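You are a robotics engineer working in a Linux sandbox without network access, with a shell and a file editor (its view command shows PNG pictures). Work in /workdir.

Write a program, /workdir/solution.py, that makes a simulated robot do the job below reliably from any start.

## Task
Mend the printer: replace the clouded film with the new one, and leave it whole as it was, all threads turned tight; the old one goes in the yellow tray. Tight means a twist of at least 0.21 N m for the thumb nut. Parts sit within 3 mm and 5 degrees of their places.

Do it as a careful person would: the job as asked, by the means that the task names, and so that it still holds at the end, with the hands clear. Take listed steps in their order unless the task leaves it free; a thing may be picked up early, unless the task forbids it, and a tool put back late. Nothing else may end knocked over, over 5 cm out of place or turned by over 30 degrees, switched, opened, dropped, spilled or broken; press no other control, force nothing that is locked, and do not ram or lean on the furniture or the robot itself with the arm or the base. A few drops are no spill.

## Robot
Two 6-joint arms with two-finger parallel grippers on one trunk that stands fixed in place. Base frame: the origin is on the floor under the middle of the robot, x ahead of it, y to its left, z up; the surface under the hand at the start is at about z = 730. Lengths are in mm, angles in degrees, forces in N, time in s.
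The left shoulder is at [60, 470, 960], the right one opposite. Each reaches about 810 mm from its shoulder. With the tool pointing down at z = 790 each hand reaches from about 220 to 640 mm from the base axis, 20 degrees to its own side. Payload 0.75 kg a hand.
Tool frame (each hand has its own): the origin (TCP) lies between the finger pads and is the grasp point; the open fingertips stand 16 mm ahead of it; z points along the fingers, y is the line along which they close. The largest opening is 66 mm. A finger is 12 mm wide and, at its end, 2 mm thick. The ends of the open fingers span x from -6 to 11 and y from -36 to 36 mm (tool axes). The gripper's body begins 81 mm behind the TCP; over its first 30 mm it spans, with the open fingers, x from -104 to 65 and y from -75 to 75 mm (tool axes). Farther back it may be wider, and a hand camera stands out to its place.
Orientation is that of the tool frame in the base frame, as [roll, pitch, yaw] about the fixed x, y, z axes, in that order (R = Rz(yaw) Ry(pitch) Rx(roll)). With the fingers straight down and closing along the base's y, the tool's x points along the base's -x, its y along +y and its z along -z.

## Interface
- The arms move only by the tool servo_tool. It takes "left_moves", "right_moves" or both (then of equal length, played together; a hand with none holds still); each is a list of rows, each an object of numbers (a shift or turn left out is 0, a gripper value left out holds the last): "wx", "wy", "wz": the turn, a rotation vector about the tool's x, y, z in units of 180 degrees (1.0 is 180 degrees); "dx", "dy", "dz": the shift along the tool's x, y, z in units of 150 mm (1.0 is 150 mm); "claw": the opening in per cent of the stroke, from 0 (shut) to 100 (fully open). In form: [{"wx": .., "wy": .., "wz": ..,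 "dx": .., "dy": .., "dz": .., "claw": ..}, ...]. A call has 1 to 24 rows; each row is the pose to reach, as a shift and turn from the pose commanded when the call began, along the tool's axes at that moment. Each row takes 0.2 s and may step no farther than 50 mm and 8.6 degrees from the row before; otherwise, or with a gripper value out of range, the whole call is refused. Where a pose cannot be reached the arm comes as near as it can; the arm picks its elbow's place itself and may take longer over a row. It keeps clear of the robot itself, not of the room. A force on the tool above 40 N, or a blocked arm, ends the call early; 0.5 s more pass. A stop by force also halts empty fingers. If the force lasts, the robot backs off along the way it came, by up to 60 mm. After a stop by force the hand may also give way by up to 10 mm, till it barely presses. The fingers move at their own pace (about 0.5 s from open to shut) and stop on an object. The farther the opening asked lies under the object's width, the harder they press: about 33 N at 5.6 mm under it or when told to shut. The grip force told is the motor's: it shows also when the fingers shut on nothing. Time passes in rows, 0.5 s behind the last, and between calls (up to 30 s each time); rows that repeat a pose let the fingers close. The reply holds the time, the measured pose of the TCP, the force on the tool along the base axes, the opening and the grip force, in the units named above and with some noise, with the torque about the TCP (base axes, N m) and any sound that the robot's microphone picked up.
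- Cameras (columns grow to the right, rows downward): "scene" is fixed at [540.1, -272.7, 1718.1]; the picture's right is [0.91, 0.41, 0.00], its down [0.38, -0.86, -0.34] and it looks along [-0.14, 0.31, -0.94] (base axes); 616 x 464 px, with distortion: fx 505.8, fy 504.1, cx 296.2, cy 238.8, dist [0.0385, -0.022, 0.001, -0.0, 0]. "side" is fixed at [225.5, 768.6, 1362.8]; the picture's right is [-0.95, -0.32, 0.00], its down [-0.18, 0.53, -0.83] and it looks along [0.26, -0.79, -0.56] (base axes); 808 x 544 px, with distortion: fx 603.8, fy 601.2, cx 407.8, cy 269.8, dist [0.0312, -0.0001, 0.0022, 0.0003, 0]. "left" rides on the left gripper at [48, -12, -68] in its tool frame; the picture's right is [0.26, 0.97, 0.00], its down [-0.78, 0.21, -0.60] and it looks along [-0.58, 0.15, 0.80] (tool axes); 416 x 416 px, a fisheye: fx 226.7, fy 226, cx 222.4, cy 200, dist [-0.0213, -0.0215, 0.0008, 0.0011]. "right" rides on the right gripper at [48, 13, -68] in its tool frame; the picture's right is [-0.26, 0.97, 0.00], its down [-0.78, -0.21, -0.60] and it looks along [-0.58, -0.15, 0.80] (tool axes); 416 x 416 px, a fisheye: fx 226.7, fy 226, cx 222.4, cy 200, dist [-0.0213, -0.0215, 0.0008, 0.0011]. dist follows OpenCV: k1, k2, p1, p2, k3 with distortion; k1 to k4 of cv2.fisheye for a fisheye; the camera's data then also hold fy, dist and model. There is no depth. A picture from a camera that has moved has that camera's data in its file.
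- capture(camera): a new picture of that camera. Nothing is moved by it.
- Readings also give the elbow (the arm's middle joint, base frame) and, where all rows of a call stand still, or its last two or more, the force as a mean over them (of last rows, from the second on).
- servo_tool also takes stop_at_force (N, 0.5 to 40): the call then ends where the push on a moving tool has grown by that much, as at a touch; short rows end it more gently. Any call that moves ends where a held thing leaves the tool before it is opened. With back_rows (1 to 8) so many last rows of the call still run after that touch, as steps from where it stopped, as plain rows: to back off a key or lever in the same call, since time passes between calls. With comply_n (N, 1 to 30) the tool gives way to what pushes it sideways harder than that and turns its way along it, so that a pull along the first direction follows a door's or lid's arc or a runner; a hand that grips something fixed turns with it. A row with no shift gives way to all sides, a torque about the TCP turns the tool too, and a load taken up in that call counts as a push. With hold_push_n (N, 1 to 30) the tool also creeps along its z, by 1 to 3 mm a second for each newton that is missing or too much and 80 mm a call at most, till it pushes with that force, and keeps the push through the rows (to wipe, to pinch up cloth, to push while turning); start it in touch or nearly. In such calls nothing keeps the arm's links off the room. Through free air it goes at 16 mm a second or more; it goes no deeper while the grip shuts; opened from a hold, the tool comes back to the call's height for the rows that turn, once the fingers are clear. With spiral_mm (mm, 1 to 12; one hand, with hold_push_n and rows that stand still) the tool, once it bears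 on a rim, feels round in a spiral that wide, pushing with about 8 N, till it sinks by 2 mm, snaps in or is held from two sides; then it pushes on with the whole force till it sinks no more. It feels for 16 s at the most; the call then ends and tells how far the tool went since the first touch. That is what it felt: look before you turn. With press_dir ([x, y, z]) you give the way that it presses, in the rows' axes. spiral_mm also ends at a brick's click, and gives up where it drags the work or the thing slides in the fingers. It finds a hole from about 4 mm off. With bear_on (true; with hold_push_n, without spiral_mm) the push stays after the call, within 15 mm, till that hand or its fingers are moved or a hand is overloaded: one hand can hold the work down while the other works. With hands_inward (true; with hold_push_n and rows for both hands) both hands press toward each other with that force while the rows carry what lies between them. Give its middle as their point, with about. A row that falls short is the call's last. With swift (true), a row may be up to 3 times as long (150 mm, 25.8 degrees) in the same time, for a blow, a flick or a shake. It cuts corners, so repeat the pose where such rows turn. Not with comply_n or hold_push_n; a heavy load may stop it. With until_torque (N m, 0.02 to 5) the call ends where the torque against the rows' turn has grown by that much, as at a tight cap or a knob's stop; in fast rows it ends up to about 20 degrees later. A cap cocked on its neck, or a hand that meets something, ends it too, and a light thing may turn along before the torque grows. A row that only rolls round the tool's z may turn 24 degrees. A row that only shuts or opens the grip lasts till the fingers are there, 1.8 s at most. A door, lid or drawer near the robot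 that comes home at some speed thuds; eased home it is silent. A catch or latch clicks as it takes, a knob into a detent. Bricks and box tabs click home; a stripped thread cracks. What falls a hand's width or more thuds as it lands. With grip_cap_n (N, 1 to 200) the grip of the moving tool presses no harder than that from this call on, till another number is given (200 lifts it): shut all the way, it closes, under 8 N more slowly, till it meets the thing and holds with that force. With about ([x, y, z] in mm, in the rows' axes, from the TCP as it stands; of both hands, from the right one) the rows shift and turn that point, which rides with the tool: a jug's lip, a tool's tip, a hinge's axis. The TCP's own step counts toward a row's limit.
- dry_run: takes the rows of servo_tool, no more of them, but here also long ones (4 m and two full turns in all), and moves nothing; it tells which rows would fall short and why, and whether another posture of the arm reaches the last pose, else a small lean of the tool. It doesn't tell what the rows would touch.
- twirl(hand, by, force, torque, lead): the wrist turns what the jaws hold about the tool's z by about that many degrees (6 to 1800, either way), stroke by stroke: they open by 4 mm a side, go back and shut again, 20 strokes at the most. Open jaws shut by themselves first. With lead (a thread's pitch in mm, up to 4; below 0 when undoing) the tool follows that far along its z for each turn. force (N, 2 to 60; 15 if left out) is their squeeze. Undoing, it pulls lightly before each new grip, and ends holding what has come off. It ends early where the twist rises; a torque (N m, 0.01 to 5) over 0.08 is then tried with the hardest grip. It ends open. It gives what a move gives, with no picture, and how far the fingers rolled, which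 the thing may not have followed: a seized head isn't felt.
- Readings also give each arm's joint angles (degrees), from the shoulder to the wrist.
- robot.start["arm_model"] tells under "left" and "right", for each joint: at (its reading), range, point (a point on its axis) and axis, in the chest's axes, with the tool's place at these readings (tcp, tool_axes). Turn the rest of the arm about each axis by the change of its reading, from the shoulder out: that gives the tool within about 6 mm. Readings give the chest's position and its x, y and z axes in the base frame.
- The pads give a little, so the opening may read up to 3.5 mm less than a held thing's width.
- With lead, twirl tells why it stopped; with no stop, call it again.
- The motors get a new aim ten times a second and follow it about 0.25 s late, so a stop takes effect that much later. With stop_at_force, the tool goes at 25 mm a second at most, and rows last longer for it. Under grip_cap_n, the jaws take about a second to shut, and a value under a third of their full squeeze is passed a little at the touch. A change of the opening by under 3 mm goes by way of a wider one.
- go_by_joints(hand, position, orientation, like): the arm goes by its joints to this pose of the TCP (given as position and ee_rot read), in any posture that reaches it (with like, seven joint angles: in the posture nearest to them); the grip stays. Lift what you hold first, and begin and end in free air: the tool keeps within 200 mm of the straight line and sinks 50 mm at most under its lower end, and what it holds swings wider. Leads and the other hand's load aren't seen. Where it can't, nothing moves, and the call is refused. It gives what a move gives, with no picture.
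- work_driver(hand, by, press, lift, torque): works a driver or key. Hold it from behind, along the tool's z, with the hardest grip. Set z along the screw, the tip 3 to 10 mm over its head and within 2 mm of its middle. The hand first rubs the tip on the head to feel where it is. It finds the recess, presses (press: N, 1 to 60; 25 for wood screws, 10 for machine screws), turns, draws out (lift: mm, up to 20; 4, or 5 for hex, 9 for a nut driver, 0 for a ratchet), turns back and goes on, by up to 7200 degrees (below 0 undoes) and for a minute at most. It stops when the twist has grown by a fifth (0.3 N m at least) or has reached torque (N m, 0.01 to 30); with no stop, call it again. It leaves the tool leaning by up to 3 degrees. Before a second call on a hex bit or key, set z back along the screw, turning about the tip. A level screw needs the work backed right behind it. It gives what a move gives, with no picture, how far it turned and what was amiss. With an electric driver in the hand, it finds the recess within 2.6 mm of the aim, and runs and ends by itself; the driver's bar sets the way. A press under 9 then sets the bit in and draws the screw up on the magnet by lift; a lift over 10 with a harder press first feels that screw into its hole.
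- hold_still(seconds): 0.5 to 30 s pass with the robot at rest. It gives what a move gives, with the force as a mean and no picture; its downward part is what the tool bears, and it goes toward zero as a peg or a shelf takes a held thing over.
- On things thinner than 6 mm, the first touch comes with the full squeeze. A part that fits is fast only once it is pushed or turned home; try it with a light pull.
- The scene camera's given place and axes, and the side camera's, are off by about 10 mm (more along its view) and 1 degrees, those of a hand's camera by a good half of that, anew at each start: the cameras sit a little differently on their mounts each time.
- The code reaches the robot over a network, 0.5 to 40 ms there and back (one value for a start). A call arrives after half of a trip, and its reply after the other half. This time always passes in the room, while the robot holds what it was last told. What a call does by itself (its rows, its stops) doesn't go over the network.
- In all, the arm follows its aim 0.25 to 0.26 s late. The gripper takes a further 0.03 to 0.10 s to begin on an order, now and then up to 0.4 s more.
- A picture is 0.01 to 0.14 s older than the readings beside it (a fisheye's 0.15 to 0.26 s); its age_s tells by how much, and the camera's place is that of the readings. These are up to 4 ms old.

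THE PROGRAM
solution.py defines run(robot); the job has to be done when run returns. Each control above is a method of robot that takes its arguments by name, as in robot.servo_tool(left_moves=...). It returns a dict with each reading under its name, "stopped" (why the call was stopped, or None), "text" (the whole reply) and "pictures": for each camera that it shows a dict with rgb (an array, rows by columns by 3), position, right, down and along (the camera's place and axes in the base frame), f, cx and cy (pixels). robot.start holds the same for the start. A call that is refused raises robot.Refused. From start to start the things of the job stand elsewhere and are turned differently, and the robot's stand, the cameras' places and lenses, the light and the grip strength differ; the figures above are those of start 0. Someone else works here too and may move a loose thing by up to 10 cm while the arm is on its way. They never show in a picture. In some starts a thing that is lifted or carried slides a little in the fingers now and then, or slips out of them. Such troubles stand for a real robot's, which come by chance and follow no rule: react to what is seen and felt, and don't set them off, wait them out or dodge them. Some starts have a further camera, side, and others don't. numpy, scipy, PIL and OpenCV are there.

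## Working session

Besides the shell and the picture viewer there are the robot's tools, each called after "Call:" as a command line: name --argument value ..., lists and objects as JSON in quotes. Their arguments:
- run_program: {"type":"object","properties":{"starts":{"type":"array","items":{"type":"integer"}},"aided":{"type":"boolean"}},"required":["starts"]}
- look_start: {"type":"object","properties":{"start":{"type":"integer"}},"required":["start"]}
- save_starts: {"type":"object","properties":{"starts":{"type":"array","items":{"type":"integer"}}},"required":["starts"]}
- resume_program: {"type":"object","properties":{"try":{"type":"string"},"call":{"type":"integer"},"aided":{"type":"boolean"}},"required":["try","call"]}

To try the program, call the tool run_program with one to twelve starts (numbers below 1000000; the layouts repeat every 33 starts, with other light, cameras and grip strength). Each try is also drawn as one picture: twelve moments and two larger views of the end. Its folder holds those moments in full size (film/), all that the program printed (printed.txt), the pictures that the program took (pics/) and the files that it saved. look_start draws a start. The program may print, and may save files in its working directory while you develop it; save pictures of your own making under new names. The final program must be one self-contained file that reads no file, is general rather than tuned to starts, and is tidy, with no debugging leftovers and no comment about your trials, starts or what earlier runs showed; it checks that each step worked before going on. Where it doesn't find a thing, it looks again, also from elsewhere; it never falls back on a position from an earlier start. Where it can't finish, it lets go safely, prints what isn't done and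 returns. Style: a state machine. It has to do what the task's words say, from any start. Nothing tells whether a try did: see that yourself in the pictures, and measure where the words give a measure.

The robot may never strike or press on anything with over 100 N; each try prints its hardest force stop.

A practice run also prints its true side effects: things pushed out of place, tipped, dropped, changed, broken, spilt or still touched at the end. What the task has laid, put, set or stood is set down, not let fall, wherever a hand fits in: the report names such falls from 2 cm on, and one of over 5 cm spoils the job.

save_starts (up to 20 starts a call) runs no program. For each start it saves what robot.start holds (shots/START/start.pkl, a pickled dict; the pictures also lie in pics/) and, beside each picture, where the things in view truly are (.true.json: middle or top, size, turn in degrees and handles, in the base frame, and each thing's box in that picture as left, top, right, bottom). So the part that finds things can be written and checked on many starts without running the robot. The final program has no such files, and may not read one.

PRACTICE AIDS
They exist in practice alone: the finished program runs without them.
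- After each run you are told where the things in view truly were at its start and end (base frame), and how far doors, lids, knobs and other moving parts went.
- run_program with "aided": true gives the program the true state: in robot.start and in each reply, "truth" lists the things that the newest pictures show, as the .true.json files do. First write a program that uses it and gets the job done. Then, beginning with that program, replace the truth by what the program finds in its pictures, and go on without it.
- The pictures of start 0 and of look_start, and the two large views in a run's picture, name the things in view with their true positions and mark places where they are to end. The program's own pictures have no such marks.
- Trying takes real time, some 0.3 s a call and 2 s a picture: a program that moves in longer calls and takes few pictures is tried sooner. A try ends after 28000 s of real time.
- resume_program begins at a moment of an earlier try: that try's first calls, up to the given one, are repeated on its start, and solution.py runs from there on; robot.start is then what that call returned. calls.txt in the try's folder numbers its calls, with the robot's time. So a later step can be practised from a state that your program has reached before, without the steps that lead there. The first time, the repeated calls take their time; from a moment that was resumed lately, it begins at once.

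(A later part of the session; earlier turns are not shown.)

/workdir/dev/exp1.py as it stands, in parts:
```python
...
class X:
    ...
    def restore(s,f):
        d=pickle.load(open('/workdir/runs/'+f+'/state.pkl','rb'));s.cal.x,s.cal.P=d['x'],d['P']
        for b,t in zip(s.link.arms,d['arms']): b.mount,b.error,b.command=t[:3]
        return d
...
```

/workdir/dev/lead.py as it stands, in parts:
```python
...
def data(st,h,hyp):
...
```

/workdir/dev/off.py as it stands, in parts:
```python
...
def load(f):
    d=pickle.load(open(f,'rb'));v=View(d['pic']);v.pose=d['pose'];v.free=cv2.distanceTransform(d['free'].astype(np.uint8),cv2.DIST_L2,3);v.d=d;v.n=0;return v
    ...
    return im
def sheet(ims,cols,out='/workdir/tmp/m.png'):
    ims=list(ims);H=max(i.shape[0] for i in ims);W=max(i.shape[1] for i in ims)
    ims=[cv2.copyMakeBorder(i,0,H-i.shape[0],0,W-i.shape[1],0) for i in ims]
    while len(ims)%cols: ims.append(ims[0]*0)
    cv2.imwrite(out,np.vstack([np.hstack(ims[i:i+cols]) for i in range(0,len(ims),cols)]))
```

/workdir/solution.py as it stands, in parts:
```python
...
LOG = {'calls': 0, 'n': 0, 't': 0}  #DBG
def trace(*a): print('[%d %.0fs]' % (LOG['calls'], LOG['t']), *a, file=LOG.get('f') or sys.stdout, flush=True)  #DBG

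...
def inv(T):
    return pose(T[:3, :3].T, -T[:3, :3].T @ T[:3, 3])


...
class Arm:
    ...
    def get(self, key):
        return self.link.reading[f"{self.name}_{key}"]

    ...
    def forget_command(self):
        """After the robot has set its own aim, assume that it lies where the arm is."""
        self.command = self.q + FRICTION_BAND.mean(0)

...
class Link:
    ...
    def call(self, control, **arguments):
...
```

```bash
cd /workdir && cut -c1-220 runs/009*/log.txt | grep -v "hold_still" | head -70
```

```text
[4 362s] grip q6 -164.7 Tz [-0.05, -0.02, -0.05] w 26.1 32.6 [  0.46 -86.12  55.05] ([383.0, -61.0, 833.0], 50.0)
[8 366s] fast q6 35.0 Tz [0.05, -0.01, -0.07] w 26.1 31.7 [ -0.55 -86.44  54.73] ([383.0, -61.0, 832.0], -149.0)
[12 369s] step q6 40.6 Tz [0.11, 0.09, 0.09] w 26.1 31.6 [ -0.57 -86.43  54.73] ([383.0, -61.0, 832.0], -154.0)
[16 372s] step q6 46.7 Tz [0.11, 0.11, 0.09] w 26.1 31.8 [ -0.55 -86.4   54.67] ([383.0, -61.0, 832.0], -160.0)
[20 375s] step q6 52.5 Tz [0.16, 0.1, 0.08] w 26.1 31.7 [ -0.49 -86.28  54.69] ([383.0, -61.0, 832.0], -166.0)
[24 378s] step q6 58.7 Tz [0.04, -0.02, -0.01] w 26.1 32.3 [ -0.4  -86.16  54.69] ([383.0, -61.0, 832.0], -172.0)
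[25 379s]   reply servo_tool stopped in row 2 (right hand): the torque grew by the amount asked; the commanded pose is now the measured one ['stopped in row 2 (right hand): the torque grew by the amount asked; the comman
[28 381s] step q6 62.8 Tz [-0.14, -0.05, -0.02] w 26.1 31.7 [ -0.53 -86.21  54.72] ([383.0, -61.0, 832.0], -176.0)
[29 383s]   reply servo_tool stopped in row 2 (right hand): the torque grew by the amount asked; the commanded pose is now the measured one ['stopped in row 2 (right hand): the torque grew by the amount asked; the comman
[32 385s] step q6 67.9 Tz [-0.07, -0.08, -0.03] w 26.1 32.1 [ -0.53 -86.21  54.72] ([383.0, -61.0, 832.0], 180.0)
[33 386s]   reply servo_tool stopped in row 2 (right hand): the torque grew by the amount asked; the commanded pose is now the measured one ['stopped in row 2 (right hand): the torque grew by the amount asked; the comman
[36 388s] step q6 72.5 Tz [-0.18, -0.1, -0.12] w 26.1 32.0 [ -0.52 -86.1   54.66] ([383.0, -61.0, 832.0], 175.0)
[37 389s]   reply servo_tool stopped in row 2 (right hand): the torque grew by the amount asked; the commanded pose is now the measured one ['stopped in row 2 (right hand): the torque grew by the amount asked; the comman
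[40 391s] step q6 76.2 Tz [-0.1, -0.06, -0.08] w 26.1 31.6 [ -0.52 -86.1   54.66] ([383.0, -61.0, 832.0], 171.0)
[41 393s]   reply servo_tool stopped in row 2 (right hand): the torque grew by the amount asked; the commanded pose is now the measured one ['stopped in row 2 (right hand): the torque grew by the amount asked; the comman
[44 395s] step q6 79.6 Tz [-0.17, -0.1, -0.07] w 26.1 31.4 [ -0.48 -86.05  54.67] ([383.0, -61.0, 832.0], 168.0)
[45 396s]   reply servo_tool stopped in row 2 (right hand): the torque grew by the amount asked; the commanded pose is now the measured one ['stopped in row 2 (right hand): the torque grew by the amount asked; the comman
[48 398s] step q6 81.7 Tz [-0.16, -0.1, -0.09] w 26.1 31.8 [ -0.48 -86.05  54.67] ([383.0, -61.0, 832.0], 166.0)
[49 399s]   reply servo_tool stopped in row 2 (right hand): the torque grew by the amount asked; the commanded pose is now the measured one ['stopped in row 2 (right hand): the torque grew by the amount asked; the comman
[52 401s] step q6 83.0 Tz [-0.11, -0.06, -0.06] w 26.1 31.5 [ -0.4  -85.97  54.67] ([383.0, -61.0, 832.0], 164.0)
[53 402s]   reply servo_tool stopped in row 2 (right hand): the torque grew by the amount asked; the commanded pose is now the measured one ['stopped in row 2 (right hand): the torque grew by the amount asked; the comman
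[56 404s] step q6 84.5 Tz [-0.2, -0.14, -0.07] w 26.1 32.2 [ -0.44 -86.02  54.7 ] ([383.0, -61.0, 832.0], 163.0)
[57 405s]   reply servo_tool stopped in row 2 (right hand): the torque grew by the amount asked; the commanded pose is now the measured one ['stopped in row 2 (right hand): the torque grew by the amount asked; the comman
[60 407s] step q6 85.6 Tz [-0.15, -0.13, -0.11] w 26.1 32.0 [ -0.44 -86.02  54.7 ] ([383.0, -61.0, 832.0], 162.0)
[61 408s]   reply servo_tool stopped in row 2 (right hand): the torque grew by the amount asked; the commanded pose is now the measured one ['stopped in row 2 (right hand): the torque grew by the amount asked; the comman
[64 410s] step q6 86.8 Tz [-0.14, -0.14, -0.07] w 26.1 31.5 [ -0.44 -86.02  54.7 ] ([383.0, -61.0, 832.0], 161.0)
[65 411s]   reply servo_tool stopped in row 2 (right hand): the torque grew by the amount asked; the commanded pose is now the measured one ['stopped in row 2 (right hand): the torque grew by the amount asked; the comman
[68 413s] step q6 87.9 Tz [-0.2, -0.14, -0.11] w 26.1 31.4 [ -0.44 -86.02  54.7 ] ([383.0, -61.0, 832.0], 160.0)
[69 414s]   reply servo_tool stopped in row 2 (right hand): the torque grew by the amount asked; the commanded pose is now the measured one ['stopped in row 2 (right hand): the torque grew by the amount asked; the comman
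[72 416s] step q6 88.6 Tz [-0.23, -0.13, -0.1] w 26.1 31.9 [ -0.4  -85.97  54.7 ] ([383.0, -61.0, 832.0], 159.0)
[73 417s]   reply servo_tool stopped in row 2 (right hand): the torque grew by the amount asked; the commanded pose is now the measured one ['stopped in row 2 (right hand): the torque grew by the amount asked; the comman
[76 419s] step q6 89.6 Tz [-0.17, -0.17, -0.12] w 26.1 31.6 [ -0.4  -85.97  54.7 ] ([383.0, -61.0, 832.0], 158.0)
[77 420s]   reply servo_tool stopped in row 2 (right hand): the torque grew by the amount asked; the commanded pose is now the measured one ['stopped in row 2 (right hand): the torque grew by the amount asked; the comman
[80 422s] step q6 90.5 Tz [-0.21, -0.12, -0.12] w 26.1 31.5 [ -0.4  -85.97  54.7 ] ([383.0, -61.0, 832.0], 157.0)
[84 426s] undo q6 84.3 Tz [-0.14, -0.11, -0.07] w 26.1 31.6 [ -0.4  -85.97  54.7 ] ([383.0, -61.0, 832.0], 163.0)
[88 429s] undo q6 78.3 Tz [-0.09, -0.09, -0.07] w 26.1 31.6 [ -0.45 -86.08  54.73] ([383.0, -61.0, 832.0], 169.0)
[92 432s] undo q6 72.4 Tz [-0.12, -0.05, -0.05] w 26.1 31.6 [ -0.54 -86.08  54.73] ([383.0, -61.0, 832.0], 175.0)
[96 435s] undo q6 66.5 Tz [-0.06, -0.06, -0.08] w 26.1 32.1 [ -0.5  -86.19  54.73] ([383.0, -61.0, 832.0], -179.0)
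```

```bash
cd /workdir && cat > dev/run9.py <<'EOF'
def run(robot):
    s=X(robot);s.restore('007_start5');a=s.R;P=s.cal.printer;a.forget_command();c=[a.q[5]]
    def roll(total,pace=23,rest=0,**k):
        n=int(abs(total)/pace)+1;c[0]+=total
        r=s.link.call('servo_tool',right_moves=[{'wz':float(total*min(i+1,n)/n/180)} for i in range(n+rest)],**k)
        return r['stopped']
    def tell(tag):
        t=[a.get('torque')[2]];
        s.link.call('hold_still',seconds=0.5);t.append(a.get('torque'))
        s.link.call('capture',camera='right')
        trace(tag,'q6',round(a.q[5],1),'lag',round(c[0]-a.q[5],1),'Tz',t,a.get('contact_force'),'w',a.width,(inv(P())@a.pose)[:3,3],[t['yaw'] for t in LOG['truth'] if t['name']=='thumb nut'][-1])
    s.link.call('servo_tool',right_moves=[{'claw':0}],grip_cap_n=200);tell('grip')
    roll(200);tell('fast')
    for i in range(22):
        roll(6,pace=6);tell('step')
        if a.width<24: break
    print(s.link.reading['text'])
EOF
cat src/[1-4]*.py dev/exp1.py dev/run9.py > solution.py
```

```text
(no output)
```

Call:
resume_program --try "runs/008_start5" --call 257 --aided true

```text
start 5: the program ran to its end; ended at 408 s after 72 calls; force stops 0; side effects: vat nut is still touched; picture: runs/010_start5/film.png
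truly, at the start (base frame, mm): new film middle [277.0, -194.0, 740.0], turned -110.0 degrees; vat frame middle [383.0, 25.0, 809.0], turned -90.0 degrees; thumb nut middle [383.0, 111.0, 832.0], turned -90.0 degrees; thumb nut middle [383.0, -61.0, 832.0], turned -90.0 degrees; clouded film middle [373.0, 25.0, 800.0], turned -90.0 degrees; yellow tray top [355.0, 275.0, 734.0], turned -90.0 degrees; small printer middle [405.0, 25.0, 837.0], turned -90.0 degrees; yellow tray middle [355.0, 275.0, 742.0], turned -90.0 degrees; vat film leaflet middle [660.0, 206.0, 863.0], turned -101.0 degrees
truly, at the end (base frame, mm): new film middle [277.0, -194.0, 740.0], turned -110.0 degrees; vat frame middle [382.0, 23.0, 809.0], turned -91.0 degrees; thumb nut middle [383.0, 109.0, 832.0], turned -91.0 degrees; thumb nut middle [381.0, -63.0, 832.0], turned 125.0 degrees; clouded film middle [372.0, 23.0, 800.0], turned -91.0 degrees; yellow tray top [355.0, 275.0, 734.0], turned -90.0 degrees; small printer middle [404.0, 23.0, 837.0], turned -91.0 degrees; yellow tray middle [355.0, 275.0, 742.0], turned -90.0 degrees; vat film leaflet middle [660.0, 206.0, 863.0], turned -101.0 degrees; sealed resin bottle middle [740.0, -200.0, 822.0], turned -98.0 degrees
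time: 408.2
left_position: [272.6, 119.6, 856.6]
left_ee_rot: [-178.9, 29.1, 133.5]
left_contact_force: [-0.1, 0.1, 0.0]
left_mean force: [-0.04, 0.09, -0.01]
left_torque: [-0.01, -0.02, 0.01]
left_gripper_width: 65.9
left_grip_force: 0.2
left_joint angles: [61.8, 9.1, 0.0, 126.9, -22.5, 16.8, 35.1]
left_elbow: [110.1, 377.0, 1246.9]
right_position: [383.8, -51.7, 842.9]
right_ee_rot: [177.7, -1.6, 67.7]
right_contact_force: [14.8, 23.3, -0.5]
right_mean force: [16.14, 23.55, -0.18]
right_torque: [-0.31, 0.1, 0.21]
right_gripper_width: 23.8
right_grip_force: 31.6
right_joint angles: [52.9, 40.7, 0.0, 70.0, -2.0, 67.2, 166.0]
right_elbow: [204.8, -278.0, 1149.1]
chest position: [0.1, 0.3, 960.0]
chest axes: [[1.0, 0.0, -0.0001], [0.0, 1.0, -0.0002], [0.0001, 0.0002, 1.0]]
```

```bash
cd /workdir && cut -c1-220 runs/010*/log.txt | head -70
```

```text
[3 361s] grip q6 -164.7 lag 0.0 Tz [-0.05, [0.09, -0.3, -0.02]] [-2.1, -2.8, 0.2] w 26.1 [  0.39 -86.09  55.08] 50.0
[6 364s] fast q6 34.7 lag 0.6 Tz [-0.01, [-0.5, -0.08, 0.06]] [0.7, 3.6, 1.2] w 26.1 [ -0.19 -86.58  54.68] -149.0
[9 366s] step q6 40.5 lag 0.8 Tz [0.1, [-0.19, -0.33, 0.1]] [-2.4, -1.7, 0.8] w 26.1 [ -0.2  -86.56  54.69] -154.0
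[12 368s] step q6 46.2 lag 1.1 Tz [0.12, [-0.07, -0.34, 0.11]] [-3.3, -1.0, 0.8] w 26.1 [ -0.2  -86.56  54.69] -160.0
[15 370s] step q6 52.4 lag 0.9 Tz [0.13, [-0.14, -0.32, 0.14]] [-3.0, -1.5, 0.2] w 26.1 [ -0.21 -86.47  54.69] -166.0
[18 372s] step q6 58.2 lag 1.1 Tz [0.14, [-0.33, -0.18, 0.11]] [-0.6, -0.7, 0.5] w 26.1 [ -0.2  -86.47  54.66] -172.0
[21 374s] step q6 64.3 lag 1.0 Tz [0.17, [-0.02, -0.33, 0.12]] [-8.1, -9.0, -0.9] w 26.1 [ -0.21 -86.39  54.7 ] -178.0
[24 376s] step q6 70.5 lag 0.8 Tz [0.16, [0.08, -0.12, 0.05]] [-8.6, -11.8, 0.4] w 26.1 [ -0.31 -86.4   54.69] 176.0
[27 378s] step q6 76.1 lag 1.2 Tz [0.15, [-0.6, 0.13, 0.13]] [2.5, 6.1, 1.5] w 26.1 [ -0.22 -86.41  54.7 ] 171.0
[30 380s] step q6 82.0 lag 1.3 Tz [0.22, [-0.54, 0.09, 0.21]] [3.3, 6.0, 0.8] w 26.1 [ -0.16 -86.32  54.62] 165.0
[33 382s] step q6 88.1 lag 1.2 Tz [0.26, [0.16, -0.1, 0.15]] [-4.7, -5.4, 0.0] w 26.1 [ -0.21 -86.26  54.71] 159.0
[36 384s] step q6 94.0 lag 1.3 Tz [0.31, [0.44, -0.27, 0.2]] [-1.4, -1.5, -0.9] w 26.1 [ -0.1  -86.28  54.71] 154.0
[39 386s] step q6 99.4 lag 1.9 Tz [0.43, [0.02, -0.2, 0.33]] [-2.4, -2.7, 0.2] w 26.1 [ -0.3  -85.8   54.68] 150.0
[42 388s] step q6 105.4 lag 1.9 Tz [0.48, [-0.1, -0.21, 0.4]] [3.2, 4.2, 0.1] w 26.1 [ -0.33 -85.83  54.72] 145.0
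[45 390s] step q6 111.2 lag 2.1 Tz [0.51, [-0.43, 0.29, 0.45]] [7.5, 8.7, -0.8] w 26.1 [ -0.33 -85.83  54.72] 141.0
[48 392s] step q6 116.8 lag 2.5 Tz [0.63, [-0.28, 0.1, 0.49]] [2.2, 2.9, -0.1] w 26.1 [ -0.5  -85.49  54.71] 138.0
[51 394s] step q6 123.1 lag 2.2 Tz [0.58, [0.04, -0.05, 0.4]] [0.2, 0.4, -0.5] w 26.5 [ -0.83 -84.69  54.63] 136.0
[54 396s] step q6 129.8 lag 1.5 Tz [0.43, [0.32, -0.02, 0.35]] [-6.0, -7.5, 0.6] w 26.1 [ -1.01 -82.94  54.51] 136.0
[57 398s] step q6 135.4 lag 1.9 Tz [0.36, [0.38, -0.36, 0.4]] [-3.8, -2.8, 0.2] w 25.7 [ -0.75 -82.03  54.58] 135.0
[60 400s] step q6 141.0 lag 2.3 Tz [0.52, [0.42, -0.17, 0.4]] [-2.7, -2.1, -2.0] w 25.7 [ -0.75 -81.04  54.71] 135.0
[63 402s] step q6 146.7 lag 2.6 Tz [0.59, [0.46, -0.2, 0.5]] [-2.2, -0.3, -2.2] w 25.4 [ -0.94 -80.57  54.7 ] 134.0
[66 404s] step q6 152.5 lag 2.8 Tz [0.74, [0.52, -0.02, 0.67]] [-2.8, -1.6, -2.4] w 25.4 [ -0.65 -80.46  54.68] 129.0
[69 406s] step q6 158.5 lag 2.8 Tz [0.82, [0.52, 0.02, 0.71]] [1.9, 3.1, -1.3] w 25.4 [ -0.23 -80.62  54.77] 125.0
[72 408s] step q6 166.0 lag 1.3 Tz [0.22, [-0.31, 0.1, 0.21]] [14.8, 23.3, -0.5] w 23.8 [  1.16 -79.94  54.57] 125.0
```

```bash
cd /workdir && export OMP_NUM_THREADS=1 OPENBLAS_NUM_THREADS=1 && cat > tmp/t.py <<'EOF'
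import sys;sys.path.insert(0,'dev')
from lead import *
img=np.full((6*200,1300,3),255,np.uint8)
for r,(st,h) in enumerate([(5,'right'),(15,'left'),(19,'right')]):
    L,TAU,TW,Q,tags=data(st,h,'exact');sel=(tags=='sweep')|(tags=='hold')
    for c,j in enumerate((1,2,4,0)):
        q=Q[sel,j]-Q[sel,j].mean();cm=q+L[sel,j];sc=90/max(np.abs(cm).max(),np.abs(q).max())
        x0,y0=(c%2)*650,(r*2+c//2)*200+100
        for arr,col in((cm,(0,0,255)),(q,(255,0,0))):
            pts=np.c_[x0+np.arange(len(q))*9.3,y0-arr*sc].astype(np.int32);cv2.polylines(img,[pts],False,col,1,cv2.LINE_AA)
            for p in pts: cv2.circle(img,tuple(map(int,p)),2,col,-1)
        cv2.putText(img,f'{st}{h} j{j+1} +-{90/sc:.1f}',(x0+5,y0-80),0,.5,(0,0,0))
cv2.imwrite('tmp/m.png',img)
EOF
python3 tmp/t.py; python3 - <<'EOF'
import json
for i in range(33):
    T={}
    import glob
    for f in glob.glob(f'/workdir/shots/{i}/pics/*.true.json'):
        for t in json.load(open(f))['things']:
            if 'centre' in t: T[t['name']]=t
    c=json.load(open(f'/workdir/shots/{i}/pics/000_scene.json'))
    g=lambda n:(T[n]['centre'][:2],T[n]['yaw']) if n in T else None
    print(i,g('small printer'),g('new film'),g('vat film leaflet'),[round(x) for x in c['position']],len(glob.glob(f'/workdir/shots/{i}/pics/*side.png')))
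EOF
```

```text
0 ([455.0, -25.0], -90.0) ([458.0, -214.0], 2.0) None [540, -273, 1718] 1
1 ([455.0, -125.0], -90.0) ([459.0, -332.0], -133.0) ([696.0, 167.0], -96.0) [22, 0, 1769] 1
2 ([405.0, -75.0], -90.0) ([402.0, -365.0], 69.0) ([636.0, 84.0], -93.0) [353, 16, 1804] 1
3 ([405.0, -25.0], -90.0) ([427.0, -237.0], -16.0) ([632.0, 216.0], -93.0) [-80, -149, 2086] 1
4 ([455.0, 25.0], -90.0) ([510.0, -192.0], 161.0) None [623, 75, 1800] 1
5 ([405.0, 25.0], -90.0) ([277.0, -194.0], -110.0) ([660.0, 206.0], -101.0) [173, 61, 1827] 1
6 ([405.0, -125.0], -90.0) ([306.0, -325.0], -51.0) ([631.0, 163.0], -88.0) [373, -83, 1835] 1
7 ([455.0, 75.0], -90.0) ([383.0, -190.0], -9.0) ([735.0, 232.0], -94.0) [680, 188, 1752] 1
8 ([455.0, 25.0], -90.0) ([387.0, -224.0], 73.0) None [288, 30, 2201] 1
9 ([405.0, -75.0], -90.0) ([473.0, -336.0], -20.0) ([666.0, 99.0], -106.0) [548, -38, 1806] 1
10 ([505.0, -75.0], -90.0) ([412.0, -337.0], 29.0) None [-11, 95, 2107] 1
11 ([455.0, 25.0], -90.0) ([373.0, -285.0], 30.0) ([731.0, 187.0], -98.0) [469, 164, 1827] 1
12 ([455.0, -25.0], -90.0) ([515.0, -232.0], -87.0) None [-4, 27, 2099] 1
13 ([455.0, -125.0], -90.0) ([533.0, -339.0], 79.0) None [198, 165, 1786] 1
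14 ([455.0, -25.0], -90.0) ([426.0, -343.0], -93.0) ([712.0, 203.0], -79.0) [173, -93, 1801] 1
15 ([405.0, -25.0], -90.0) ([309.0, -314.0], 130.0) ([658.0, 213.0], -100.0) [420, -234, 2206] 1
16 ([455.0, -75.0], -90.0) ([388.0, -398.0], 74.0) None [450, -190, 1889] 1
17 ([405.0, 25.0], -90.0) ([357.0, -146.0], -4.0) None [435, 198, 1768] 1
18 ([405.0, 75.0], -90.0) ([406.0, -123.0], 142.0) None [0, 261, 2110] 1
19 ([405.0, -25.0], -90.0) ([332.0, -214.0], 11.0) ([680.0, 272.0], -91.0) [62, -23, 1789] 1
20 ([455.0, -25.0], -90.0) ([474.0, -210.0], -9.0) None [179, 56, 1733] 1
21 ([455.0, 25.0], -90.0) ([513.0, -183.0], -31.0) None [390, 153, 1798] 1
22 ([405.0, -75.0], -90.0) ([434.0, -384.0], 104.0) ([694.0, 91.0], -95.0) [52, -7, 1786] 1
23 ([405.0, -25.0], -90.0) ([472.0, -256.0], -130.0) ([648.0, 248.0], -83.0) [-1, 85, 1779] 1
24 ([505.0, 75.0], -90.0) ([555.0, -188.0], -65.0) None [12, -68, 2094] 1
25 ([405.0, 25.0], -90.0) ([375.0, -249.0], -165.0) ([640.0, 211.0], -90.0) [-23, 246, 2087] 1
26 ([455.0, -75.0], -90.0) ([509.0, -315.0], 146.0) ([722.0, 105.0], -79.0) [203, -143, 1783] 1
27 ([505.0, -75.0], -90.0) ([505.0, -257.0], -176.0) None [620, -72, 1791] 1
28 ([405.0, -75.0], -90.0) ([450.0, -334.0], 170.0) None [155, -147, 1812] 1
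29 ([455.0, 75.0], -90.0) ([371.0, -154.0], -82.0) ([679.0, 220.0], -92.0) [454, 54, 1778] 1
30 ([405.0, 75.0], -90.0) ([388.0, -182.0], 156.0) None [473, 58, 1813] 1
31 ([405.0, 25.0], -90.0) ([400.0, -179.0], 10.0) ([672.0, 218.0], -80.0) [153, 172, 1728] 1
32 ([455.0, -75.0], -90.0) ([382.0, -390.0], -163.0) ([696.0, 90.0], -93.0) [501, -231, 1809] 1
```

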